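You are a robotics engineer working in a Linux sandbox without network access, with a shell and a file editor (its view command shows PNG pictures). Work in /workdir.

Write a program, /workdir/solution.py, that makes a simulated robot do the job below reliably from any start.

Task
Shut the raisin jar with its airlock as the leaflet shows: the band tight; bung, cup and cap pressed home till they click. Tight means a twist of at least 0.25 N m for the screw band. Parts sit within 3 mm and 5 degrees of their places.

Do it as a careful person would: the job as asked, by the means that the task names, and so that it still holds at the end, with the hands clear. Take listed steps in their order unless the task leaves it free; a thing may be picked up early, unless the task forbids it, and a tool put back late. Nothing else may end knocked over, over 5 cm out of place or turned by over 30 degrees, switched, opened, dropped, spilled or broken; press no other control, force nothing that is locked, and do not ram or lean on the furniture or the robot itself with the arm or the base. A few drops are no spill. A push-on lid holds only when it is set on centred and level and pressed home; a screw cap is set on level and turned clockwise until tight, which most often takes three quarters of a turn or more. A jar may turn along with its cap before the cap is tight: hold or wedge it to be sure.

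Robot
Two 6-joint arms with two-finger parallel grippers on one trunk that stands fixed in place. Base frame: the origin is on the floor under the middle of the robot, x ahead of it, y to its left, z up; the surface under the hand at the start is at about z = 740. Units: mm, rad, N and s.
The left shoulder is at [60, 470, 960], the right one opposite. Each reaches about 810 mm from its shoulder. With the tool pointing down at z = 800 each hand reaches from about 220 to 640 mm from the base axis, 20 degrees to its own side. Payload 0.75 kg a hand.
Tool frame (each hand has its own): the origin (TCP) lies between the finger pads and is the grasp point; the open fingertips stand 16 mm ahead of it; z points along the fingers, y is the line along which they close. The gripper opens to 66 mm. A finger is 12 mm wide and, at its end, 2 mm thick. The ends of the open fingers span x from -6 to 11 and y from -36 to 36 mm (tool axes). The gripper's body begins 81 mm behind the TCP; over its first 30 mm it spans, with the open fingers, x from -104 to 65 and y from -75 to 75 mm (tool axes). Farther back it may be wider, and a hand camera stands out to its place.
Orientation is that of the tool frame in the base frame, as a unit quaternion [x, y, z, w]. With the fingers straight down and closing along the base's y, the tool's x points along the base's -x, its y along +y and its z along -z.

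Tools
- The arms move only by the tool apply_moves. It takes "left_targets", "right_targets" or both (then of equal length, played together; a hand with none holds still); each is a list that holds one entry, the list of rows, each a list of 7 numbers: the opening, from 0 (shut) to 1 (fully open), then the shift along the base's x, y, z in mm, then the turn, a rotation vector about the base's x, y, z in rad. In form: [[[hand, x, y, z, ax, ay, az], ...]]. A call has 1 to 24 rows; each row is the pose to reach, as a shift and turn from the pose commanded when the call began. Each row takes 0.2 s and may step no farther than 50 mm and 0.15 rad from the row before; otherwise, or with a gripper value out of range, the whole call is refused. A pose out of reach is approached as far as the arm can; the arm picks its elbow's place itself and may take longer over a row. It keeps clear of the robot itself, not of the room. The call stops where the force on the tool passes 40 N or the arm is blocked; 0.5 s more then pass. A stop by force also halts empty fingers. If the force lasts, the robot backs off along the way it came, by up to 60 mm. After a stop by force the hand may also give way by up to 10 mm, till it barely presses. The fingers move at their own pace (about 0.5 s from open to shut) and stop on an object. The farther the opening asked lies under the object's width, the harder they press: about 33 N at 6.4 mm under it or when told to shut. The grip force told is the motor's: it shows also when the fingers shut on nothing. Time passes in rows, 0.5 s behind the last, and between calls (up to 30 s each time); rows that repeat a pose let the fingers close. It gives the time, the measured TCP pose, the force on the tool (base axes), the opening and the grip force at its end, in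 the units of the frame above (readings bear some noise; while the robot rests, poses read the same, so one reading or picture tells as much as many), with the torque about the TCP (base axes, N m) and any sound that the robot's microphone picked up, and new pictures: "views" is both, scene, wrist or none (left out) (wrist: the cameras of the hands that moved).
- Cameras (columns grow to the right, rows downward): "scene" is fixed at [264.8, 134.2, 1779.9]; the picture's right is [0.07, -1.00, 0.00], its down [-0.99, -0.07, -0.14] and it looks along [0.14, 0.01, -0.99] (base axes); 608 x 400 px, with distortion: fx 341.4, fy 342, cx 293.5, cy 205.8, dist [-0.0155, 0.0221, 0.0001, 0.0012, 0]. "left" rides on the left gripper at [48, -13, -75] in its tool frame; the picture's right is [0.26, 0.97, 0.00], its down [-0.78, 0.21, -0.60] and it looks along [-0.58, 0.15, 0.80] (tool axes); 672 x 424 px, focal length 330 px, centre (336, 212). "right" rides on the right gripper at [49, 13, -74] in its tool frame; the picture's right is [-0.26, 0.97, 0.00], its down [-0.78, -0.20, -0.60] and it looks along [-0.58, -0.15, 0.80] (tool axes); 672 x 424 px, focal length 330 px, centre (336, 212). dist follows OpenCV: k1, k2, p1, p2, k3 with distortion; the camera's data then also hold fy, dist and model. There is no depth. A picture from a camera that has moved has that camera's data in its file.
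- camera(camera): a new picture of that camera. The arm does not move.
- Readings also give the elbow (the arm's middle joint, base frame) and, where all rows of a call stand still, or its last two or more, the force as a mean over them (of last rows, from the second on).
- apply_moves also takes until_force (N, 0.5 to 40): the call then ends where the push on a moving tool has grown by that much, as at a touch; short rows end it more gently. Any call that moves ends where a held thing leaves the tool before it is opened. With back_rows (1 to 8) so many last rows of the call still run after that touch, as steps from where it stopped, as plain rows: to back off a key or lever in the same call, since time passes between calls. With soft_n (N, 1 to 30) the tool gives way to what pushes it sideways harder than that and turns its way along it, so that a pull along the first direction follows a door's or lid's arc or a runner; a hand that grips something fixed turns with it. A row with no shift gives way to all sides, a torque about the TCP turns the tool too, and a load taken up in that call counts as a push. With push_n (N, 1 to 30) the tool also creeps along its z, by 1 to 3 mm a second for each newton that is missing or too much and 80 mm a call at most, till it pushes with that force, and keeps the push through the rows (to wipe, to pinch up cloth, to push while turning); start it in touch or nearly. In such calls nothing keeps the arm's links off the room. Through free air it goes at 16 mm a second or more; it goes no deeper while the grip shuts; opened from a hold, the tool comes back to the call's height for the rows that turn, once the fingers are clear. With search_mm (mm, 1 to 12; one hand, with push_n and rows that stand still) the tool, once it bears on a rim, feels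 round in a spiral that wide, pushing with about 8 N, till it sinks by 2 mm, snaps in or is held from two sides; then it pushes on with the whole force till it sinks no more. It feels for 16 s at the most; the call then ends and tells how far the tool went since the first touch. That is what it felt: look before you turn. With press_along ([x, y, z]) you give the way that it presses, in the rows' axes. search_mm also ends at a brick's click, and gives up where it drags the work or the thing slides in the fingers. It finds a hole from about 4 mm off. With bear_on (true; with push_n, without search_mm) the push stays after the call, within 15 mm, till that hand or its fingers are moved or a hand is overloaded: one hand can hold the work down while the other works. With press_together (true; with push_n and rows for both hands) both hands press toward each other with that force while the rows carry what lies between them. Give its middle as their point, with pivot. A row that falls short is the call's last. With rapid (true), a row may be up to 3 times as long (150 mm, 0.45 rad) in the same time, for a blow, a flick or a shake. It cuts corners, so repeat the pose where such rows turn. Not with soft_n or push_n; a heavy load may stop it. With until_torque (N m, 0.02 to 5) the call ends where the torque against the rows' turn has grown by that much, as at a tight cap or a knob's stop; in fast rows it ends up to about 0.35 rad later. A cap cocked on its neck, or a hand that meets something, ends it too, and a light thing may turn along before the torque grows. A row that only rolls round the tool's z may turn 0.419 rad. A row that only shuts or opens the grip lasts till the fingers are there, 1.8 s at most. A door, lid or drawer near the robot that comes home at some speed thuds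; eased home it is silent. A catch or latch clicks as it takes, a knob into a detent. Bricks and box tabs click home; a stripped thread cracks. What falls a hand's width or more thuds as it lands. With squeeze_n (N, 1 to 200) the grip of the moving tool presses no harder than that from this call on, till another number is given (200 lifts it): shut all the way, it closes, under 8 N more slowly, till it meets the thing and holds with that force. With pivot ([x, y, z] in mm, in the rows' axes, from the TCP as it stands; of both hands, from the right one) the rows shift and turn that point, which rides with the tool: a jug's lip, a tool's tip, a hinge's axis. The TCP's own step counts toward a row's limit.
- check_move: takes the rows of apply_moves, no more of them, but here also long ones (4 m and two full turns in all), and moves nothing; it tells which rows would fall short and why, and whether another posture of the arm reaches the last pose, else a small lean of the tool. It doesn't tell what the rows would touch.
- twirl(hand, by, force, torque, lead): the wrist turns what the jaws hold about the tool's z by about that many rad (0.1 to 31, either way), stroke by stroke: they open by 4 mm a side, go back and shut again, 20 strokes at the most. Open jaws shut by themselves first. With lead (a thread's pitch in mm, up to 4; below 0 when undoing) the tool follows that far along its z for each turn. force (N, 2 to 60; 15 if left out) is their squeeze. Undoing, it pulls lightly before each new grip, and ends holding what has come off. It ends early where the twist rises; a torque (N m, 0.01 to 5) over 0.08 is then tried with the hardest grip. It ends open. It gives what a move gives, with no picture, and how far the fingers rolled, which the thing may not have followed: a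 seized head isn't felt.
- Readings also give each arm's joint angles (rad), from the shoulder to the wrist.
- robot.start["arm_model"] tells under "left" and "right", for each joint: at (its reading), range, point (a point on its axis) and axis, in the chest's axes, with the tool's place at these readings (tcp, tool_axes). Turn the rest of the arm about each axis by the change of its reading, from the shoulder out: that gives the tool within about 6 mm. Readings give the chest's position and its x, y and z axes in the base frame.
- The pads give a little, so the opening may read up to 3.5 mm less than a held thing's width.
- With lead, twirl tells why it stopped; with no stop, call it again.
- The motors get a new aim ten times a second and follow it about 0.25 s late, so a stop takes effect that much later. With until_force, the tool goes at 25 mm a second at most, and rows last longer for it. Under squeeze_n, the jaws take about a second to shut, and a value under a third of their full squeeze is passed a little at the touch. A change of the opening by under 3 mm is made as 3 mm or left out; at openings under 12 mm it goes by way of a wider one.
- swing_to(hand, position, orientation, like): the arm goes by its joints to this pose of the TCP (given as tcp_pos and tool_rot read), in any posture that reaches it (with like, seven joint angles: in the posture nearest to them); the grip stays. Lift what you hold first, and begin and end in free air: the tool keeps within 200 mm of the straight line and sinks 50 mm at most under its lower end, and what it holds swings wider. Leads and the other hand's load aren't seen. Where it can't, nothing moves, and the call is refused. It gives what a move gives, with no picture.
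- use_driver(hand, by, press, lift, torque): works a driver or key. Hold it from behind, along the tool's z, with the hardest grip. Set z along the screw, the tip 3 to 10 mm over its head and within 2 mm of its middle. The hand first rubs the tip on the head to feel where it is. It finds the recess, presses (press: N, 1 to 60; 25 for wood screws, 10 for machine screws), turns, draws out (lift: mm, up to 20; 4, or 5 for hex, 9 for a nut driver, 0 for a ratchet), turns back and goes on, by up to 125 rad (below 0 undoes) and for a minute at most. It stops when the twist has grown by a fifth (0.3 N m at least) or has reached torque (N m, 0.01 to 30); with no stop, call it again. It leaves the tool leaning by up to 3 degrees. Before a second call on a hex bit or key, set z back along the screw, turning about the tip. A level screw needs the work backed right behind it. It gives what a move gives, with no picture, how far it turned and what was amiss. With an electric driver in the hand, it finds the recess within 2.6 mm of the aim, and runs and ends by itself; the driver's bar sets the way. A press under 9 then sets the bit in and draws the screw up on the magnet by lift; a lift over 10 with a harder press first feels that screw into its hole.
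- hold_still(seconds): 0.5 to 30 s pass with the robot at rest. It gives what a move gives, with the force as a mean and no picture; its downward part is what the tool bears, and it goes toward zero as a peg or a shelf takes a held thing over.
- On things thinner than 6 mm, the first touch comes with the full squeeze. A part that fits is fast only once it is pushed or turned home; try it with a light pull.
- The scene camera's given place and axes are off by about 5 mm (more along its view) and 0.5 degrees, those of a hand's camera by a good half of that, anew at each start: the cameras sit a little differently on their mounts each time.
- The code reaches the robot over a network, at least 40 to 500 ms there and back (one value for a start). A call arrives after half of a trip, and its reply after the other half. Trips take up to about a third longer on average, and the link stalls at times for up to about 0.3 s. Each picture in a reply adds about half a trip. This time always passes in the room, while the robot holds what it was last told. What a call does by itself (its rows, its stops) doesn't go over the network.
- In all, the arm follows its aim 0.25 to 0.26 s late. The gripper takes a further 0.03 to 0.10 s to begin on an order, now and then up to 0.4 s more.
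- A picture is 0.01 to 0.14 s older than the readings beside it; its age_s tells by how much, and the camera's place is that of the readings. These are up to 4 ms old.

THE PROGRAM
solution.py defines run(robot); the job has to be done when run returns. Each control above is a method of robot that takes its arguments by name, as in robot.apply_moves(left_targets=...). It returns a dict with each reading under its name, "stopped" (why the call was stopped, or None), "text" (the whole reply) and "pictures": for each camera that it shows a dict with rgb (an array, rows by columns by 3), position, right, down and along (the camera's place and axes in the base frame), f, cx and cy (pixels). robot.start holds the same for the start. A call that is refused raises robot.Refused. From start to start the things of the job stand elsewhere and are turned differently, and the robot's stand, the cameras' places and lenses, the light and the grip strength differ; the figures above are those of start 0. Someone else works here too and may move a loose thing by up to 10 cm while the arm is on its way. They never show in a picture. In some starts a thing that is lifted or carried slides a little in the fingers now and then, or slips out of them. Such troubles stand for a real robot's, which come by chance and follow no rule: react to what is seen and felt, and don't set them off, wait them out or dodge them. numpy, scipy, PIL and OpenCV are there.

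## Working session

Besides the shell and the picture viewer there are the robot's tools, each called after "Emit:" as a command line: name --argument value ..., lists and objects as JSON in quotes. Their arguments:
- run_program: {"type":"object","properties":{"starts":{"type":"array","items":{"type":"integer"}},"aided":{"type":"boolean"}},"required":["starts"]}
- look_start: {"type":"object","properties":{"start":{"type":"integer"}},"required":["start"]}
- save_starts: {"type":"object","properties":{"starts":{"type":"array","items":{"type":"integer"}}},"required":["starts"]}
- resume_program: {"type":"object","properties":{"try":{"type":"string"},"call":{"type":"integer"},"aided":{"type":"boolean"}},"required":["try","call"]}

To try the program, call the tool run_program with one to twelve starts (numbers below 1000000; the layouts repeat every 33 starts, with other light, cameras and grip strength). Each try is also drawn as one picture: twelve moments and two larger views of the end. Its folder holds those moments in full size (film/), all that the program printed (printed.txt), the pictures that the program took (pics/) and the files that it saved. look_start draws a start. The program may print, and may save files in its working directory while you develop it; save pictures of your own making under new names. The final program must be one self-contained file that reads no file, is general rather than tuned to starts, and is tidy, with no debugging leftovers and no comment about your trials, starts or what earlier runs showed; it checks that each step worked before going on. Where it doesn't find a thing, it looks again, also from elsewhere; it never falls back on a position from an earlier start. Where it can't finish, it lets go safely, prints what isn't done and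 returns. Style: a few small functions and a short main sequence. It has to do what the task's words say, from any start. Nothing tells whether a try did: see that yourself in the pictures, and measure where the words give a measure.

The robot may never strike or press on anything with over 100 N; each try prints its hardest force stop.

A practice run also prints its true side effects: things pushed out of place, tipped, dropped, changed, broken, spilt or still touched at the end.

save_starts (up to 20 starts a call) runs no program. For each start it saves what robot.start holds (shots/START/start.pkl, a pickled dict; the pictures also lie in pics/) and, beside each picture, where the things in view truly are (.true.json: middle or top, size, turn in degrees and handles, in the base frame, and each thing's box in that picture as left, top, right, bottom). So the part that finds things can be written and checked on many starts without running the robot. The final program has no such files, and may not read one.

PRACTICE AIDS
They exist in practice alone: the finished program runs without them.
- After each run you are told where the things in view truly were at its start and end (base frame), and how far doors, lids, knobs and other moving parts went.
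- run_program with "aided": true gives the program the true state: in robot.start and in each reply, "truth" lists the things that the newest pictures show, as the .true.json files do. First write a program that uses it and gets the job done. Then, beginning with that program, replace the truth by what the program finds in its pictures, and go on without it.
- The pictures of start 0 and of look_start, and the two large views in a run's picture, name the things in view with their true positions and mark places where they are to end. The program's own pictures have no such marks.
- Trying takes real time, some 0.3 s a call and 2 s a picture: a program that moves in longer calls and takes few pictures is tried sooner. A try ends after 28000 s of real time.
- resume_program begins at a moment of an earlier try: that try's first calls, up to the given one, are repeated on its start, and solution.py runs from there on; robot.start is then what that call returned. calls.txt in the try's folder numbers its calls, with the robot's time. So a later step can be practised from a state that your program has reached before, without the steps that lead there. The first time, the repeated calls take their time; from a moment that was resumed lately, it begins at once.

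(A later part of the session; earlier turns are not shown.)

Emit:
run_program --starts '[1000,1001,1002,1003,1004,1005,1006,1007,1008,1009]'

```text
start 1000: the program ran to its end; ended at 1314 s after 743 calls; force stops 0; side effects: none; picture: runs/043_start1000/film.png
truly, at the start (base frame, mm): raisin jar middle [395.0, -172.0, 799.0], turned 60.0 degrees; stoneware weight middle [288.0, -137.0, 752.0], turned -28.0 degrees; jar seal middle [479.0, -4.0, 745.0], turned 12.0 degrees; lid disc middle [297.0, 12.0, 750.0], turned 105.0 degrees; airlock bell middle [529.0, 111.0, 755.0], turned 22.0 degrees; screw band middle [344.0, -292.0, 750.0], turned -49.0 degrees; bored bung middle [423.0, -75.0, 749.0], turned 83.0 degrees; airlock cup middle [461.0, -295.0, 756.0], turned -77.0 degrees; vent cap middle [623.0, -83.0, 746.0], turned 78.0 degrees; dried starter pack middle [335.0, 175.0, 748.0], turned -4.0 degrees; salt pack middle [445.0, 175.0, 748.0], turned 5.0 degrees; brown mailer right inner wall middle [401.0, 279.0, 741.0], turned to -0.0 degrees (shut 90.0, open 0.0); brown mailer right wall top middle [401.0, 312.0, 741.0], turned to -0.0 degrees (shut 90.0, open 0.0); malt tin middle [545.0, 180.0, 748.0], turned -90.0 degrees; brown mailer right outer wall middle [401.0, 346.0, 741.0], turned to -0.0 degrees (shut 90.0, open 0.0); brown mailer right front ear middle [320.0, 358.0, 741.0], turned to -0.0 degrees (shut 90.0, open 0.0)
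truly, at the end (base frame, mm): raisin jar middle [383.0, -198.0, 799.0], turned -40.0 degrees; lid disc middle [384.0, -198.0, 866.0], turned 3.0 degrees; airlock bell middle [386.0, -199.0, 928.0], turned 22.0 degrees; screw band middle [383.0, -198.0, 857.0], turned 65.0 degrees; bored bung middle [384.0, -198.0, 876.0], turned 76.0 degrees; airlock cup middle [384.0, -198.0, 909.0], turned 50.0 degrees; vent cap middle [384.0, -198.0, 944.0], turned 55.0 degrees; brown mailer left front ear middle [320.0, 582.0, 741.0], turned to -0.0 degrees (shut 90.0, open 0.0); brown mailer front wall middle [319.0, 470.0, 741.0], turned to 0.0 degrees (shut 90.0, open 0.0); brown mailer left outer wall middle [401.0, 594.0, 741.0], turned to -0.0 degrees (shut 90.0, open 0.0); brown mailer left wall top middle [401.0, 628.0, 741.0], turned to -0.0 degrees (shut 90.0, open 0.0); brown mailer middle [401.0, 470.0, 741.0], turned -90.0 degrees; brown mailer left inner wall middle [401.0, 661.0, 741.0], turned to -0.0 degrees (shut 90.0, open 0.0); brown mailer left back ear middle [482.0, 582.0, 741.0], turned to 0.0 degrees (shut 90.0, open 0.0); brown mailer right front ear middle [320.0, 358.0, 741.0], turned to -0.0 degrees (shut 90.0, open 0.0); brown mailer back wall middle [483.0, 470.0, 741.0], turned to -0.0 degrees (shut 90.0, open 0.0)
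truly, parts that move: brown mailer right inner wall turns from 90 (shut) to 0 (open) degrees: -0 at the start, -0 to -0 on the way, -0 at the end; brown mailer right wall top turns from 90 (shut) to 0 (open) degrees: -0 at the start, -0 to -0 on the way, -0 at the end; brown mailer right outer wall turns from 90 (shut) to 0 (open) degrees: -0 at the start, -0 to -0 on the way, -0 at the end; brown mailer right front ear turns from 90 (shut) to 0 (open) degrees: -0 at the start, -0 to -0 on the way, -0 at the end; brown mailer left front ear turns from 90 (shut) to 0 (open) degrees: -0 at the start, -0 to -0 on the way, -0 at the end; brown mailer front wall turns from 90 (shut) to 0 (open) degrees: 0 at the start, 0 to 0 on the way, 0 at the end; brown mailer left outer wall turns from 90 (shut) to 0 (open) degrees: -0 at the start, -0 to -0 on the way, -0 at the end; brown mailer left back ear turns from 90 (shut) to 0 (open) degrees: 0 at the start, 0 to 0 on the way, 0 at the end
the disc is not where it seemed to be
stopped in row 5 (right hand): the held thing left the tool
the cup is not where it seemed to be
the cup is not where it seemed to be
the cup lies another way

start 1001: the program ran to its end; ended at 1204 s after 616 calls; force stops 0; side effects: none; picture: runs/043_start1001/film.png
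truly, at the start (base frame, mm): raisin jar middle [503.0, 31.0, 799.0], turned -77.0 degrees; stoneware weight middle [406.0, 170.0, 752.0], turned 98.0 degrees; jar seal middle [549.0, 134.0, 745.0], turned -131.0 degrees; lid disc middle [657.0, 95.0, 750.0], turned -1.0 degrees; airlock bell middle [508.0, 233.0, 755.0], turned -96.0 degrees; screw band middle [469.0, -118.0, 750.0], turned 35.0 degrees; bored bung middle [347.0, 51.0, 749.0], turned -13.0 degrees; airlock cup middle [346.0, -63.0, 756.0], turned -52.0 degrees; vent cap middle [320.0, -160.0, 746.0], turned 105.0 degrees; dried starter pack middle [385.0, 325.0, 748.0], turned -4.0 degrees; salt pack middle [495.0, 325.0, 748.0], turned 5.0 degrees; airlock block middle [590.0, -120.0, 750.0], turned -90.0 degrees; brown mailer right inner wall middle [451.0, 429.0, 741.0], turned to -0.0 degrees (shut 90.0, open 0.0); brown mailer right wall top middle [451.0, 462.0, 741.0], turned to -0.0 degrees (shut 90.0, open 0.0); malt tin middle [595.0, 330.0, 748.0], turned -90.0 degrees; brown mailer right front ear middle [370.0, 508.0, 741.0], turned to -0.0 degrees (shut 90.0, open 0.0)
truly, at the end (base frame, mm): raisin jar middle [347.0, 73.0, 799.0], turned -112.0 degrees; lid disc middle [347.0, 73.0, 866.0], turned -63.0 degrees; screw band middle [347.0, 73.0, 857.0], turned 170.0 degrees; bored bung middle [347.0, 73.0, 876.0], turned -23.0 degrees; airlock cup middle [347.0, 73.0, 909.0], turned -151.0 degrees; vent cap middle [347.0, 73.0, 944.0], turned -33.0 degrees; brown mailer right front ear middle [370.0, 508.0, 741.0], turned to -0.0 degrees (shut 90.0, open 0.0); brown mailer front wall middle [369.0, 620.0, 741.0], turned to 0.0 degrees (shut 90.0, open 0.0); brown mailer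 right outer wall middle [451.0, 496.0, 741.0], turned to -0.0 degrees (shut 90.0, open 0.0); brown mailer middle [451.0, 620.0, 741.0], turned -90.0 degrees; brown mailer right wall top middle [451.0, 462.0, 741.0], turned to -0.0 degrees (shut 90.0, open 0.0); brown mailer left front ear middle [370.0, 732.0, 741.0], turned to -0.0 degrees (shut 90.0, open 0.0); brown mailer right inner wall middle [451.0, 429.0, 741.0], turned to -0.0 degrees (shut 90.0, open 0.0); mill deck middle [540.0, -543.0, 758.0], turned -90.0 degrees; brown mailer right back ear middle [532.0, 508.0, 741.0], turned to 0.0 degrees (shut 90.0, open 0.0); dried starter pack middle [385.0, 325.0, 748.0], turned -4.0 degrees
truly, parts that move: brown mailer right inner wall turns from 90 (shut) to 0 (open) degrees: -0 at the start, -0 to -0 on the way, -0 at the end; brown mailer right wall top turns from 90 (shut) to 0 (open) degrees: -0 at the start, -0 to -0 on the way, -0 at the end; brown mailer right front ear turns from 90 (shut) to 0 (open) degrees: -0 at the start, -0 to -0 on the way, -0 at the end; brown mailer front wall turns from 90 (shut) to 0 (open) degrees: 0 at the start, 0 to 0 on the way, 0 at the end; brown mailer right outer wall turns from 90 (shut) to 0 (open) degrees: -0 at the start, -0 to -0 on the way, -0 at the end; brown mailer left front ear turns from 90 (shut) to 0 (open) degrees: -0 at the start, -0 to -0 on the way, -0 at the end; brown mailer right back ear turns from 90 (shut) to 0 (open) degrees: 0 at the start, 0 to 0 on the way, 0 at the end; brown mailer right lid wing turns from 90 (shut) to 0 (open) degrees: 0 at the start, 0 to 0 on the way, 0 at the end
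stopped in row 4 (left hand): the held thing left the tool

start 1002: the program ran to its end; ended at 1035 s after 557 calls; force stops 0; side effects: none; picture: runs/043_start1002/film.png
truly, at the start (base frame, mm): raisin jar middle [424.0, -1.0, 799.0], turned 37.0 degrees; stoneware weight middle [320.0, 12.0, 752.0], turned 163.0 degrees; jar seal middle [310.0, -72.0, 745.0], turned 122.0 degrees; lid disc middle [272.0, 111.0, 750.0], turned 76.0 degrees; airlock bell middle [587.0, -122.0, 755.0], turned 51.0 degrees; screw band middle [403.0, -275.0, 750.0], turned -150.0 degrees; bored bung middle [523.0, -100.0, 749.0], turned -137.0 degrees; airlock cup middle [270.0, -173.0, 756.0], turned -101.0 degrees; vent cap middle [404.0, -182.0, 746.0], turned -173.0 degrees; salt pack middle [395.0, 225.0, 748.0], turned 5.0 degrees; dried starter pack middle [285.0, 225.0, 748.0], turned -4.0 degrees; malt tin middle [495.0, 230.0, 748.0], turned -90.0 degrees; brown mailer right inner wall middle [351.0, 329.0, 741.0], turned to -0.0 degrees (shut 90.0, open 0.0); airlock block middle [490.0, -220.0, 750.0], turned -90.0 degrees; brown mailer right wall top middle [351.0, 362.0, 741.0], turned to -0.0 degrees (shut 90.0, open 0.0); brown mailer right outer wall middle [351.0, 396.0, 741.0], turned to -0.0 degrees (shut 90.0, open 0.0)
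truly, at the end (base frame, mm): raisin jar middle [338.0, -101.0, 799.0], turned 7.0 degrees; stoneware weight middle [338.0, -101.0, 844.0], turned -165.0 degrees; jar seal middle [339.0, -101.0, 857.0], turned 147.0 degrees; lid disc middle [339.0, -101.0, 866.0], turned 27.0 degrees; airlock bell middle [338.0, -100.0, 928.0], turned 65.0 degrees; screw band middle [338.0, -101.0, 857.0], turned 9.0 degrees; bored bung middle [339.0, -101.0, 876.0], turned -134.0 degrees; airlock cup middle [339.0, -101.0, 909.0], turned -75.0 degrees; vent cap middle [339.0, -101.0, 944.0], turned 51.0 degrees; brown mailer front wall middle [269.0, 520.0, 741.0], turned to 0.0 degrees (shut 90.0, open 0.0); brown mailer middle [351.0, 520.0, 741.0], turned -90.0 degrees; mill deck middle [440.0, -643.0, 758.0], turned -90.0 degrees; brown mailer back wall middle [433.0, 520.0, 741.0], turned to -0.0 degrees (shut 90.0, open 0.0); brown mailer right front ear middle [270.0, 408.0, 741.0], turned to -0.0 degrees (shut 90.0, open 0.0); brown mailer left back ear middle [432.0, 632.0, 741.0], turned to 0.0 degrees (shut 90.0, open 0.0); brown mailer right outer wall middle [351.0, 396.0, 741.0], turned to -0.0 degrees (shut 90.0, open 0.0)
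truly, parts that move: brown mailer right inner wall turns from 90 (shut) to 0 (open) degrees: -0 at the start, -0 to -0 on the way, -0 at the end; brown mailer right wall top turns from 90 (shut) to 0 (open) degrees: -0 at the start, -0 to -0 on the way, -0 at the end; brown mailer right outer wall turns from 90 (shut) to 0 (open) degrees: -0 at the start, -0 to -0 on the way, -0 at the end; brown mailer front wall turns from 90 (shut) to 0 (open) degrees: 0 at the start, 0 to 0 on the way, 0 at the end; brown mailer back wall turns from 90 (shut) to 0 (open) degrees: -0 at the start, -0 to -0 on the way, -0 at the end; brown mailer right front ear turns from 90 (shut) to 0 (open) degrees: -0 at the start, -0 to -0 on the way, -0 at the end; brown mailer left back ear turns from 90 (shut) to 0 (open) degrees: 0 at the start, 0 to 0 on the way, 0 at the end; brown mailer right back ear turns from 90 (shut) to 0 (open) degrees: 0 at the start, 0 to 0 on the way, 0 at the end
the disc is not where it seemed to be

start 1003: the program ran to its end; ended at 974 s after 581 calls; force stops 0; side effects: none; picture: runs/043_start1003/film.png
truly, at the start (base frame, mm): raisin jar middle [395.0, 5.0, 799.0], turned -149.0 degrees; stoneware weight middle [290.0, 19.0, 752.0], turned 7.0 degrees; jar seal middle [295.0, 132.0, 745.0], turned -46.0 degrees; lid disc middle [515.0, 130.0, 750.0], turned 47.0 degrees; airlock bell middle [358.0, 247.0, 755.0], turned -129.0 degrees; screw band middle [406.0, -141.0, 750.0], turned -160.0 degrees; bored bung middle [314.0, 204.0, 749.0], turned -166.0 degrees; airlock cup middle [570.0, -3.0, 756.0], turned 65.0 degrees; vent cap middle [213.0, 34.0, 746.0], turned 145.0 degrees; airlock block middle [490.0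, -120.0, 750.0], turned -90.0 degrees; dried starter pack middle [285.0, 325.0, 748.0], turned -4.0 degrees; salt pack middle [395.0, 325.0, 748.0], turned 5.0 degrees; malt tin middle [495.0, 330.0, 748.0], turned -90.0 degrees; brown mailer right inner wall middle [351.0, 429.0, 741.0], turned to -0.0 degrees (shut 90.0, open 0.0); brown mailer right wall top middle [351.0, 462.0, 741.0], turned to -0.0 degrees (shut 90.0, open 0.0); brown mailer right outer wall middle [351.0, 496.0, 741.0], turned to -0.0 degrees (shut 90.0, open 0.0)
truly, at the end (base frame, mm): raisin jar middle [370.0, 69.0, 799.0], turned 178.0 degrees; lid disc middle [369.0, 69.0, 866.0], turned 27.0 degrees; screw band middle [370.0, 69.0, 857.0], turned -7.0 degrees; bored bung middle [369.0, 69.0, 876.0], turned 154.0 degrees; airlock cup middle [369.0, 69.0, 909.0], turned 174.0 degrees; vent cap middle [369.0, 69.0, 944.0], turned -93.0 degrees; brown mailer right front ear middle [270.0, 508.0, 741.0], turned to -0.0 degrees (shut 90.0, open 0.0); brown mailer front wall middle [269.0, 620.0, 741.0], turned to 0.0 degrees (shut 90.0, open 0.0); brown mailer middle [351.0, 620.0, 741.0], turned -90.0 degrees; brown mailer right outer wall middle [351.0, 496.0, 741.0], turned to -0.0 degrees (shut 90.0, open 0.0); mill deck middle [440.0, -542.0, 758.0], turned -90.0 degrees; brown mailer right wall top middle [351.0, 462.0, 741.0], turned to -0.0 degrees (shut 90.0, open 0.0); brown mailer right inner wall middle [351.0, 429.0, 741.0], turned to -0.0 degrees (shut 90.0, open 0.0); brown mailer right back ear middle [431.0, 508.0, 741.0], turned to 0.0 degrees (shut 90.0, open 0.0); brown mailer back wall middle [433.0, 620.0, 741.0], turned to -0.0 degrees (shut 90.0, open 0.0); brown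 mailer left front ear middle [270.0, 733.0, 741.0], turned to -0.0 degrees (shut 90.0, open 0.0)
truly, parts that move: brown mailer right inner wall turns from 90 (shut) to 0 (open) degrees: -0 at the start, -0 to -0 on the way, -0 at the end; brown mailer right wall top turns from 90 (shut) to 0 (open) degrees: -0 at the start, -0 to -0 on the way, -0 at the end; brown mailer right outer wall turns from 90 (shut) to 0 (open) degrees: -0 at the start, -0 to -0 on the way, -0 at the end; brown mailer right front ear turns from 90 (shut) to 0 (open) degrees: -0 at the start, -0 to -0 on the way, -0 at the end; brown mailer front wall turns from 90 (shut) to 0 (open) degrees: 0 at the start, 0 to 0 on the way, 0 at the end; brown mailer right back ear turns from 90 (shut) to 0 (open) degrees: 0 at the start, 0 to 0 on the way, 0 at the end; brown mailer back wall turns from 90 (shut) to 0 (open) degrees: -0 at the start, -0 to -0 on the way, -0 at the end; brown mailer left front ear turns from 90 (shut) to 0 (open) degrees: -0 at the start, -0 to -0 on the way, -0 at the end
the disc is not where it seemed to be

start 1004: the program ran to its end; ended at 1039 s after 604 calls; force stops 0; side effects: none; picture: runs/043_start1004/film.png
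truly, at the start (base frame, mm): raisin jar middle [402.0, 22.0, 799.0], turned 103.0 degrees; stoneware weight middle [463.0, -77.0, 752.0], turned -139.0 degrees; jar seal middle [620.0, 162.0, 745.0], turned -106.0 degrees; lid disc middle [277.0, 34.0, 750.0], turned -70.0 degrees; airlock bell middle [446.0, -153.0, 755.0], turned -66.0 degrees; screw band middle [330.0, -204.0, 750.0], turned 115.0 degrees; bored bung middle [354.0, 205.0, 749.0], turned 87.0 degrees; airlock cup middle [619.0, -157.0, 756.0], turned 176.0 degrees; vent cap middle [606.0, -42.0, 746.0], turned -149.0 degrees; dried starter pack middle [335.0, 275.0, 748.0], turned -4.0 degrees; salt pack middle [445.0, 275.0, 748.0], turned 5.0 degrees; brown mailer right inner wall middle [401.0, 379.0, 741.0], turned to -0.0 degrees (shut 90.0, open 0.0); malt tin middle [545.0, 280.0, 748.0], turned -90.0 degrees; brown mailer right wall top middle [401.0, 412.0, 741.0], turned to -0.0 degrees (shut 90.0, open 0.0); brown mailer right outer wall middle [401.0, 446.0, 741.0], turned to -0.0 degrees (shut 90.0, open 0.0); brown mailer right front ear middle [320.0, 458.0, 741.0], turned to -0.0 degrees (shut 90.0, open 0.0)
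truly, at the end (base frame, mm): raisin jar middle [303.0, -59.0, 799.0], turned 52.0 degrees; lid disc middle [303.0, -59.0, 866.0], turned -63.0 degrees; screw band middle [303.0, -59.0, 857.0], turned -66.0 degrees; bored bung middle [303.0, -59.0, 876.0], turned 84.0 degrees; vent cap middle [303.0, -59.0, 944.0], turned -105.0 degrees; brown mailer front wall middle [319.0, 570.0, 741.0], turned to 0.0 degrees (shut 90.0, open 0.0); brown mailer right front ear middle [320.0, 458.0, 741.0], turned to -0.0 degrees (shut 90.0, open 0.0); brown mailer middle [401.0, 570.0, 741.0], turned -90.0 degrees; brown mailer left front ear middle [320.0, 682.0, 741.0], turned to -0.0 degrees (shut 90.0, open 0.0); brown mailer right outer wall middle [401.0, 446.0, 741.0], turned to -0.0 degrees (shut 90.0, open 0.0); brown mailer left outer wall middle [401.0, 694.0, 741.0], turned to -0.0 degrees (shut 90.0, open 0.0); mill deck middle [490.0, -593.0, 758.0], turned -90.0 degrees; brown mailer right wall top middle [401.0, 412.0, 741.0], turned to -0.0 degrees (shut 90.0, open 0.0); brown mailer back wall middle [483.0, 570.0, 741.0], turned to -0.0 degrees (shut 90.0, open 0.0); deck rest middle [490.0, -593.0, 746.0], turned -90.0 degrees; brown mailer left wall top middle [401.0, 728.0, 741.0], turned to -0.0 degrees (shut 90.0, open 0.0)
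truly, parts that move: brown mailer right inner wall turns from 90 (shut) to 0 (open) degrees: -0 at the start, -0 to -0 on the way, -0 at the end; brown mailer right wall top turns from 90 (shut) to 0 (open) degrees: -0 at the start, -0 to -0 on the way, -0 at the end; brown mailer right outer wall turns from 90 (shut) to 0 (open) degrees: -0 at the start, -0 to -0 on the way, -0 at the end; brown mailer right front ear turns from 90 (shut) to 0 (open) degrees: -0 at the start, -0 to -0 on the way, -0 at the end; brown mailer front wall turns from 90 (shut) to 0 (open) degrees: 0 at the start, 0 to 0 on the way, 0 at the end; brown mailer left outer wall turns from 90 (shut) to 0 (open) degrees: -0 at the start, -0 to -0 on the way, -0 at the end; brown mailer back wall turns from 90 (shut) to 0 (open) degrees: -0 at the start, -0 to -0 on the way, -0 at the end; brown mailer left front ear turns from 90 (shut) to 0 (open) degrees: -0 at the start, -0 to -0 on the way, -0 at the end

start 1005: the program ran to its end; ended at 1532 s after 896 calls; force stops 1, the hardest at 45 N; side effects: none; picture: runs/043_start1005/film.png
truly, at the start (base frame, mm): raisin jar middle [538.0, -164.0, 799.0], turned 128.0 degrees; stoneware weight middle [438.0, 7.0, 752.0], turned 175.0 degrees; jar seal middle [359.0, -265.0, 745.0], turned 10.0 degrees; lid disc middle [620.0, 53.0, 750.0], turned 23.0 degrees; airlock bell middle [483.0, -75.0, 755.0], turned -98.0 degrees; screw band middle [478.0, -318.0, 750.0], turned 66.0 degrees; bored bung middle [442.0, -145.0, 749.0], turned 69.0 degrees; airlock cup middle [674.0, -59.0, 756.0], turned 85.0 degrees; vent cap middle [364.0, -84.0, 746.0], turned 26.0 degrees; dried starter pack middle [385.0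, 175.0, 748.0], turned -4.0 degrees; salt pack middle [495.0, 175.0, 748.0], turned 5.0 degrees; airlock block middle [590.0, -270.0, 750.0], turned -90.0 degrees; brown mailer right inner wall middle [451.0, 279.0, 741.0], turned to -0.0 degrees (shut 90.0, open 0.0); malt tin middle [595.0, 180.0, 748.0], turned -90.0 degrees; brown mailer right wall top middle [451.0, 312.0, 741.0], turned to -0.0 degrees (shut 90.0, open 0.0); brown mailer right front ear middle [370.0, 358.0, 741.0], turned to -0.0 degrees (shut 90.0, open 0.0)
truly, at the end (base frame, mm): raisin jar middle [425.0, -172.0, 799.0], turned 55.0 degrees; lid disc middle [425.0, -171.0, 866.0], turned -90.0 degrees; screw band middle [425.0, -172.0, 857.0], turned 133.0 degrees; vent cap middle [425.0, -171.0, 944.0], turned 176.0 degrees; brown mailer left front ear middle [370.0, 582.0, 741.0], turned to -0.0 degrees (shut 90.0, open 0.0); brown mailer front wall middle [369.0, 470.0, 741.0], turned to 0.0 degrees (shut 90.0, open 0.0); brown mailer left outer wall middle [451.0, 594.0, 741.0], turned to -0.0 degrees (shut 90.0, open 0.0); brown mailer left wall top middle [451.0, 628.0, 741.0], turned to -0.0 degrees (shut 90.0, open 0.0); brown mailer middle [451.0, 470.0, 741.0], turned -90.0 degrees; brown mailer left inner wall middle [451.0, 661.0, 741.0], turned to -0.0 degrees (shut 90.0, open 0.0); brown mailer right front ear middle [370.0, 358.0, 741.0], turned to -0.0 degrees (shut 90.0, open 0.0); brown mailer left back ear middle [532.0, 582.0, 741.0], turned to 0.0 degrees (shut 90.0, open 0.0); brown mailer back wall middle [533.0, 470.0, 741.0], turned to -0.0 degrees (shut 90.0, open 0.0); brown mailer right outer wall middle [451.0, 346.0, 741.0], turned to -0.0 degrees (shut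 90.0, open 0.0); mill deck middle [540.0, -693.0, 758.0], turned -90.0 degrees; brown mailer right wall top middle [451.0, 312.0, 741.0], turned to -0.0 degrees (shut 90.0, open 0.0)
truly, parts that move: brown mailer right inner wall turns from 90 (shut) to 0 (open) degrees: -0 at the start, -0 to -0 on the way, -0 at the end; brown mailer right wall top turns from 90 (shut) to 0 (open) degrees: -0 at the start, -0 to -0 on the way, -0 at the end; brown mailer right front ear turns from 90 (shut) to 0 (open) degrees: -0 at the start, -0 to -0 on the way, -0 at the end; brown mailer left front ear turns from 90 (shut) to 0 (open) degrees: -0 at the start, -0 to -0 on the way, -0 at the end; brown mailer front wall turns from 90 (shut) to 0 (open) degrees: 0 at the start, 0 to 0 on the way, 0 at the end; brown mailer left outer wall turns from 90 (shut) to 0 (open) degrees: -0 at the start, -0 to -0 on the way, -0 at the end; brown mailer left wall top turns from 90 (shut) to 0 (open) degrees: -0 at the start, -0 to -0 on the way, -0 at the end; brown mailer left inner wall turns from 90 (shut) to 0 (open) degrees: -0 at the start, -0 to -0 on the way, -0 at the end
the cup is not to be seen on the jar
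stopped in row 6 (right hand): the force on the tool passed its limit at 45 N (the readings are from after the stop)
the cup is not to be seen on the jar

start 1006: the program ran to its end; ended at 1440 s after 788 calls; force stops 0; side effects: none; picture: runs/043_start1006/film.png
truly, at the start (base frame, mm): raisin jar middle [505.0, -5.0, 799.0], turned -139.0 degrees; stoneware weight middle [336.0, 86.0, 752.0], turned -34.0 degrees; jar seal middle [244.0, 112.0, 745.0], turned 26.0 degrees; lid disc middle [378.0, 249.0, 750.0], turned 80.0 degrees; airlock bell middle [518.0, -192.0, 755.0], turned -120.0 degrees; screw band middle [389.0, -58.0, 750.0], turned 27.0 degrees; bored bung middle [314.0, -205.0, 749.0], turned 103.0 degrees; airlock cup middle [415.0, 158.0, 756.0], turned 2.0 degrees; vent cap middle [254.0, -7.0, 746.0], turned 118.0 degrees; airlock block middle [490.0, -120.0, 750.0], turned -90.0 degrees; dried starter pack middle [285.0, 325.0, 748.0], turned -4.0 degrees; salt pack middle [395.0, 325.0, 748.0], turned 5.0 degrees; malt tin middle [495.0, 330.0, 748.0], turned -90.0 degrees; brown mailer right inner wall middle [351.0, 429.0, 741.0], turned to -0.0 degrees (shut 90.0, open 0.0); leaflet middle [713.0, 43.0, 873.0], turned -92.0 degrees; brown mailer right wall top middle [351.0, 462.0, 741.0], turned to -0.0 degrees (shut 90.0, open 0.0)
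truly, at the end (base frame, mm): raisin jar middle [307.0, -72.0, 799.0], turned 170.0 degrees; lid disc middle [307.0, -71.0, 866.0], turned 7.0 degrees; airlock bell middle [305.0, -70.0, 928.0], turned -126.0 degrees; screw band middle [307.0, -72.0, 857.0], turned -132.0 degrees; airlock cup middle [307.0, -71.0, 909.0], turned 142.0 degrees; vent cap middle [254.0, -7.0, 746.0], turned 118.0 degrees; brown mailer right front ear middle [270.0, 508.0, 741.0], turned to -0.0 degrees (shut 90.0, open 0.0); brown mailer right outer wall middle [351.0, 496.0, 741.0], turned to -0.0 degrees (shut 90.0, open 0.0); brown mailer front wall middle [269.0, 620.0, 741.0], turned to 0.0 degrees (shut 90.0, open 0.0); brown mailer middle [351.0, 620.0, 741.0], turned -90.0 degrees; mill deck middle [440.0, -543.0, 758.0], turned -90.0 degrees; brown mailer right wall top middle [351.0, 462.0, 741.0], turned to -0.0 degrees (shut 90.0, open 0.0); brown mailer right inner wall middle [351.0, 429.0, 741.0], turned to -0.0 degrees (shut 90.0, open 0.0); brown mailer right back ear middle [432.0, 508.0, 741.0], turned to 0.0 degrees (shut 90.0, open 0.0); brown mailer back wall middle [433.0, 620.0, 741.0], turned to -0.0 degrees (shut 90.0, open 0.0); brown mailer left front ear middle [270.0, 732.0, 741.0], turned to -0.0 degrees (shut 90.0, open 0.0)
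truly, parts that move: brown mailer right inner wall turns from 90 (shut) to 0 (open) degrees: -0 at the start, -0 to -0 on the way, -0 at the end; brown mailer right wall top turns from 90 (shut) to 0 (open) degrees: -0 at the start, -0 to -0 on the way, -0 at the end; brown mailer right front ear turns from 90 (shut) to 0 (open) degrees: -0 at the start, -0 to -0 on the way, -0 at the end; brown mailer right outer wall turns from 90 (shut) to 0 (open) degrees: -0 at the start, -0 to -0 on the way, -0 at the end; brown mailer front wall turns from 90 (shut) to 0 (open) degrees: 0 at the start, 0 to 0 on the way, 0 at the end; brown mailer right back ear turns from 90 (shut) to 0 (open) degrees: 0 at the start, 0 to 0 on the way, 0 at the end; brown mailer back wall turns from 90 (shut) to 0 (open) degrees: -0 at the start, -0 to -0 on the way, -0 at the end; brown mailer left front ear turns from 90 (shut) to 0 (open) degrees: -0 at the start, -0 to -0 on the way, -0 at the end
the fingers met something by the cap
the fingers met something by the cap
the fingers met something by the cap
the fingers met something by the cap
the fingers met something by the cap
the fingers met something by the cap
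the fingers met something by the cap
the fingers met something by the cap
Not done: cap

start 1007: the program ran to its end; ended at 1306 s after 577 calls; force stops 0; side effects: none; picture: runs/043_start1007/film.png
truly, at the start (base frame, mm): raisin jar middle [510.0, 123.0, 799.0], turned -22.0 degrees; stoneware weight middle [522.0, -131.0, 752.0], turned -39.0 degrees; jar seal middle [344.0, -152.0, 745.0], turned 86.0 degrees; lid disc middle [450.0, -32.0, 750.0], turned 133.0 degrees; airlock bell middle [457.0, -147.0, 755.0], turned -6.0 degrees; screw band middle [363.0, -72.0, 750.0], turned 91.0 degrees; bored bung middle [356.0, 14.0, 749.0], turned 21.0 degrees; airlock cup middle [338.0, -212.0, 756.0], turned -14.0 degrees; vent cap middle [368.0, 116.0, 746.0], turned 116.0 degrees; dried starter pack middle [285.0, 225.0, 748.0], turned -4.0 degrees; salt pack middle [395.0, 225.0, 748.0], turned 5.0 degrees; brown mailer right inner wall middle [351.0, 329.0, 741.0], turned to -0.0 degrees (shut 90.0, open 0.0); malt tin middle [495.0, 230.0, 748.0], turned -90.0 degrees; brown mailer right wall top middle [351.0, 362.0, 741.0], turned to -0.0 degrees (shut 90.0, open 0.0); brown mailer right outer wall middle [351.0, 396.0, 741.0], turned to -0.0 degrees (shut 90.0, open 0.0); brown mailer right front ear middle [270.0, 408.0, 741.0], turned to -0.0 degrees (shut 90.0, open 0.0)
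truly, at the end (base frame, mm): raisin jar middle [455.0, 163.0, 799.0], turned -107.0 degrees; stoneware weight middle [452.0, 159.0, 845.0], turned 144.0 degrees; jar seal middle [397.0, 196.0, 762.0], turned -172.0 degrees; lid disc middle [397.0, 198.0, 753.0], turned -16.0 degrees; airlock bell middle [457.0, -147.0, 755.0], turned -6.0 degrees; screw band middle [504.0, 317.0, 770.0], turned -32.0 degrees; bored bung middle [356.0, 14.0, 749.0], turned 21.0 degrees; airlock cup middle [338.0, -212.0, 756.0], turned -14.0 degrees; vent cap middle [368.0, 116.0, 746.0], turned 116.0 degrees; brown mailer front wall middle [269.0, 520.0, 741.0], turned to 0.0 degrees (shut 90.0, open 0.0); brown mailer middle [351.0, 520.0, 741.0], turned -90.0 degrees; brown mailer left front ear middle [270.0, 632.0, 741.0], turned to -0.0 degrees (shut 90.0, open 0.0); brown mailer left outer wall middle [351.0, 644.0, 741.0], turned to -0.0 degrees (shut 90.0, open 0.0); brown mailer left wall top middle [351.0, 678.0, 741.0], turned to -0.0 degrees (shut 90.0, open 0.0); brown mailer back wall middle [433.0, 520.0, 741.0], turned to -0.0 degrees (shut 90.0, open 0.0); brown mailer right front ear middle [270.0, 408.0, 741.0], turned to -0.0 degrees (shut 90.0, open 0.0)
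truly, parts that move: brown mailer right inner wall turns from 90 (shut) to 0 (open) degrees: -0 at the start, -0 to -0 on the way, -0 at the end; brown mailer right wall top turns from 90 (shut) to 0 (open) degrees: -0 at the start, -0 to -0 on the way, -0 at the end; brown mailer right outer wall turns from 90 (shut) to 0 (open) degrees: -0 at the start, -0 to -0 on the way, -0 at the end; brown mailer right front ear turns from 90 (shut) to 0 (open) degrees: -0 at the start, -0 to -0 on the way, -0 at the end; brown mailer front wall turns from 90 (shut) to 0 (open) degrees: 0 at the start, 0 to 0 on the way, 0 at the end; brown mailer left front ear turns from 90 (shut) to 0 (open) degrees: -0 at the start, -0 to -0 on the way, -0 at the end; brown mailer left outer wall turns from 90 (shut) to 0 (open) degrees: -0 at the start, -0 to -0 on the way, -0 at the end; brown mailer left wall top turns from 90 (shut) to 0 (open) degrees: -0 at the start, -0 to -0 on the way, -0 at the end
the seal is not to be seen on the jar
the seal is not to be seen on the jar
the fingers met something by the seal
the fingers met something by the seal
the fingers missed the band
the band is not to be seen on the jar
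the band is not to be seen on the jar
the band lies another way
the band lies another way
the fingers met something by the band
the fingers met something by the band
the band is no longer there
Not done: band, bung, cup, bell, cap

start 1008: the program ran to its end; ended at 1104 s after 698 calls; force stops 0; side effects: none; picture: runs/043_start1008/film.png
truly, at the start (base frame, mm): raisin jar middle [463.0, 98.0, 799.0], turned -129.0 degrees; stoneware weight middle [338.0, 90.0, 752.0], turned 166.0 degrees; jar seal middle [313.0, 6.0, 745.0], turned -75.0 degrees; lid disc middle [575.0, 12.0, 750.0], turned 136.0 degrees; airlock bell middle [335.0, -95.0, 755.0], turned -41.0 degrees; screw band middle [431.0, -60.0, 750.0], turned -28.0 degrees; bored bung middle [287.0, -84.0, 749.0], turned 176.0 degrees; airlock cup middle [560.0, -179.0, 756.0], turned -5.0 degrees; vent cap middle [341.0, 181.0, 746.0], turned -55.0 degrees; salt pack middle [445.0, 325.0, 748.0], turned 5.0 degrees; dried starter pack middle [335.0, 325.0, 748.0], turned -4.0 degrees; malt tin middle [545.0, 330.0, 748.0], turned -90.0 degrees; brown mailer right inner wall middle [401.0, 429.0, 741.0], turned to -0.0 degrees (shut 90.0, open 0.0); brown mailer right wall top middle [401.0, 462.0, 741.0], turned to -0.0 degrees (shut 90.0, open 0.0); airlock block middle [540.0, -120.0, 750.0], turned -90.0 degrees; brown mailer right outer wall middle [401.0, 496.0, 741.0], turned to -0.0 degrees (shut 90.0, open 0.0)
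truly, at the end (base frame, mm): raisin jar middle [440.0, 106.0, 799.0], turned 138.0 degrees; lid disc middle [440.0, 106.0, 866.0], turned -12.0 degrees; screw band middle [440.0, 106.0, 857.0], turned 69.0 degrees; bored bung middle [440.0, 106.0, 876.0], turned 172.0 degrees; airlock cup middle [440.0, 106.0, 909.0], turned 178.0 degrees; vent cap middle [440.0, 106.0, 944.0], turned 157.0 degrees; mill deck middle [490.0, -543.0, 758.0], turned -90.0 degrees; dried starter pack middle [335.0, 325.0, 748.0], turned -4.0 degrees; salt pack middle [445.0, 325.0, 748.0], turned 5.0 degrees; notched side panel middle [614.0, -552.0, 783.0], turned -90.0 degrees; malt tin middle [545.0, 330.0, 748.0], turned -90.0 degrees
truly, parts that move: brown mailer right inner wall turns from 90 (shut) to 0 (open) degrees: -0 at the start, -0 to -0 on the way, -0 at the end; brown mailer right wall top turns from 90 (shut) to 0 (open) degrees: -0 at the start, -0 to -0 on the way, -0 at the end; brown mailer right outer wall turns from 90 (shut) to 0 (open) degrees: -0 at the start, -0 to -0 on the way, -0 at the end; brown mailer right front ear turns from 90 (shut) to 0 (open) degrees: -0 at the start, -0 to -0 on the way, -0 at the end; brown mailer front wall turns from 90 (shut) to 0 (open) degrees: 0 at the start, 0 to 0 on the way, 0 at the end; brown mailer left front ear turns from 90 (shut) to 0 (open) degrees: -0 at the start, -0 to -0 on the way, -0 at the end; brown mailer right back ear turns from 90 (shut) to 0 (open) degrees: 0 at the start, 0 to 0 on the way, 0 at the end; brown mailer right lid wing turns from 90 (shut) to 0 (open) degrees: 0 at the start, 0 to 0 on the way, 0 at the end
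the bell is not where it seemed to be

start 1009: the program ran to its end; ended at 1381 s after 753 calls; force stops 0; side effects: none; picture: runs/043_start1009/film.png
truly, at the start (base frame, mm): raisin jar middle [430.0, -87.0, 799.0], turned -82.0 degrees; stoneware weight middle [444.0, -250.0, 752.0], turned 70.0 degrees; jar seal middle [396.0, 42.0, 745.0], turned 47.0 degrees; lid disc middle [542.0, 63.0, 750.0], turned -42.0 degrees; airlock bell middle [522.0, -1.0, 755.0], turned 94.0 degrees; screw band middle [542.0, -259.0, 750.0], turned -107.0 degrees; bored bung middle [508.0, -168.0, 749.0], turned 73.0 degrees; airlock cup middle [700.0, -145.0, 756.0], turned 23.0 degrees; vent cap middle [580.0, -65.0, 746.0], turned 51.0 degrees; dried starter pack middle [435.0, 175.0, 748.0], turned -4.0 degrees; salt pack middle [545.0, 175.0, 748.0], turned 5.0 degrees; brown mailer right inner wall middle [501.0, 279.0, 741.0], turned to -0.0 degrees (shut 90.0, open 0.0); brown mailer right wall top middle [501.0, 312.0, 741.0], turned to -0.0 degrees (shut 90.0, open 0.0); brown mailer right front ear middle [420.0, 358.0, 741.0], turned to -0.0 degrees (shut 90.0, open 0.0); airlock block middle [640.0, -270.0, 750.0], turned -90.0 degrees; brown mailer right outer wall middle [501.0, 346.0, 741.0], turned to -0.0 degrees (shut 90.0, open 0.0)
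truly, at the end (base frame, mm): raisin jar middle [410.0, -94.0, 799.0], turned 173.0 degrees; lid disc middle [410.0, -94.0, 866.0], turned -120.0 degrees; airlock bell middle [408.0, -93.0, 928.0], turned 110.0 degrees; screw band middle [410.0, -94.0, 857.0], turned 123.0 degrees; vent cap middle [410.0, -94.0, 944.0], turned 138.0 degrees; brown mailer left front ear middle [420.0, 582.0, 741.0], turned to -0.0 degrees (shut 90.0, open 0.0); brown mailer front wall middle [419.0, 470.0, 741.0], turned to 0.0 degrees (shut 90.0, open 0.0); brown mailer left outer wall middle [501.0, 594.0, 741.0], turned to -0.0 degrees (shut 90.0, open 0.0); brown mailer left wall top middle [501.0, 628.0, 741.0], turned to -0.0 degrees (shut 90.0, open 0.0); brown mailer middle [501.0, 470.0, 741.0], turned -90.0 degrees; brown mailer left inner wall middle [501.0, 661.0, 741.0], turned to -0.0 degrees (shut 90.0, open 0.0); brown mailer right front ear middle [420.0, 358.0, 741.0], turned to -0.0 degrees (shut 90.0, open 0.0); brown mailer left back ear middle [582.0, 582.0, 741.0], turned to 0.0 degrees (shut 90.0, open 0.0); brown mailer right outer wall middle [501.0, 346.0, 741.0], turned to -0.0 degrees (shut 90.0, open 0.0); brown mailer back wall middle [583.0, 470.0, 741.0], turned to -0.0 degrees (shut 90.0, open 0.0); mill deck middle [590.0, -693.0, 758.0], turned -90.0 degrees
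truly, parts that move: brown mailer right inner wall turns from 90 (shut) to 0 (open) degrees: -0 at the start, -0 to -0 on the way, -0 at the end; brown mailer right wall top turns from 90 (shut) to 0 (open) degrees: -0 at the start, -0 to -0 on the way, -0 at the end; brown mailer right front ear turns from 90 (shut) to 0 (open) degrees: -0 at the start, -0 to -0 on the way, -0 at the end; brown mailer right outer wall turns from 90 (shut) to 0 (open) degrees: -0 at the start, -0 to -0 on the way, -0 at the end; brown mailer left front ear turns from 90 (shut) to 0 (open) degrees: -0 at the start, -0 to -0 on the way, -0 at the end; brown mailer front wall turns from 90 (shut) to 0 (open) degrees: 0 at the start, 0 to 0 on the way, 0 at the end; brown mailer left outer wall turns from 90 (shut) to 0 (open) degrees: -0 at the start, -0 to -0 on the way, -0 at the end; brown mailer left wall top turns from 90 (shut) to 0 (open) degrees: -0 at the start, -0 to -0 on the way, -0 at the end
the jar is not where it was
the jar is not where it was
```

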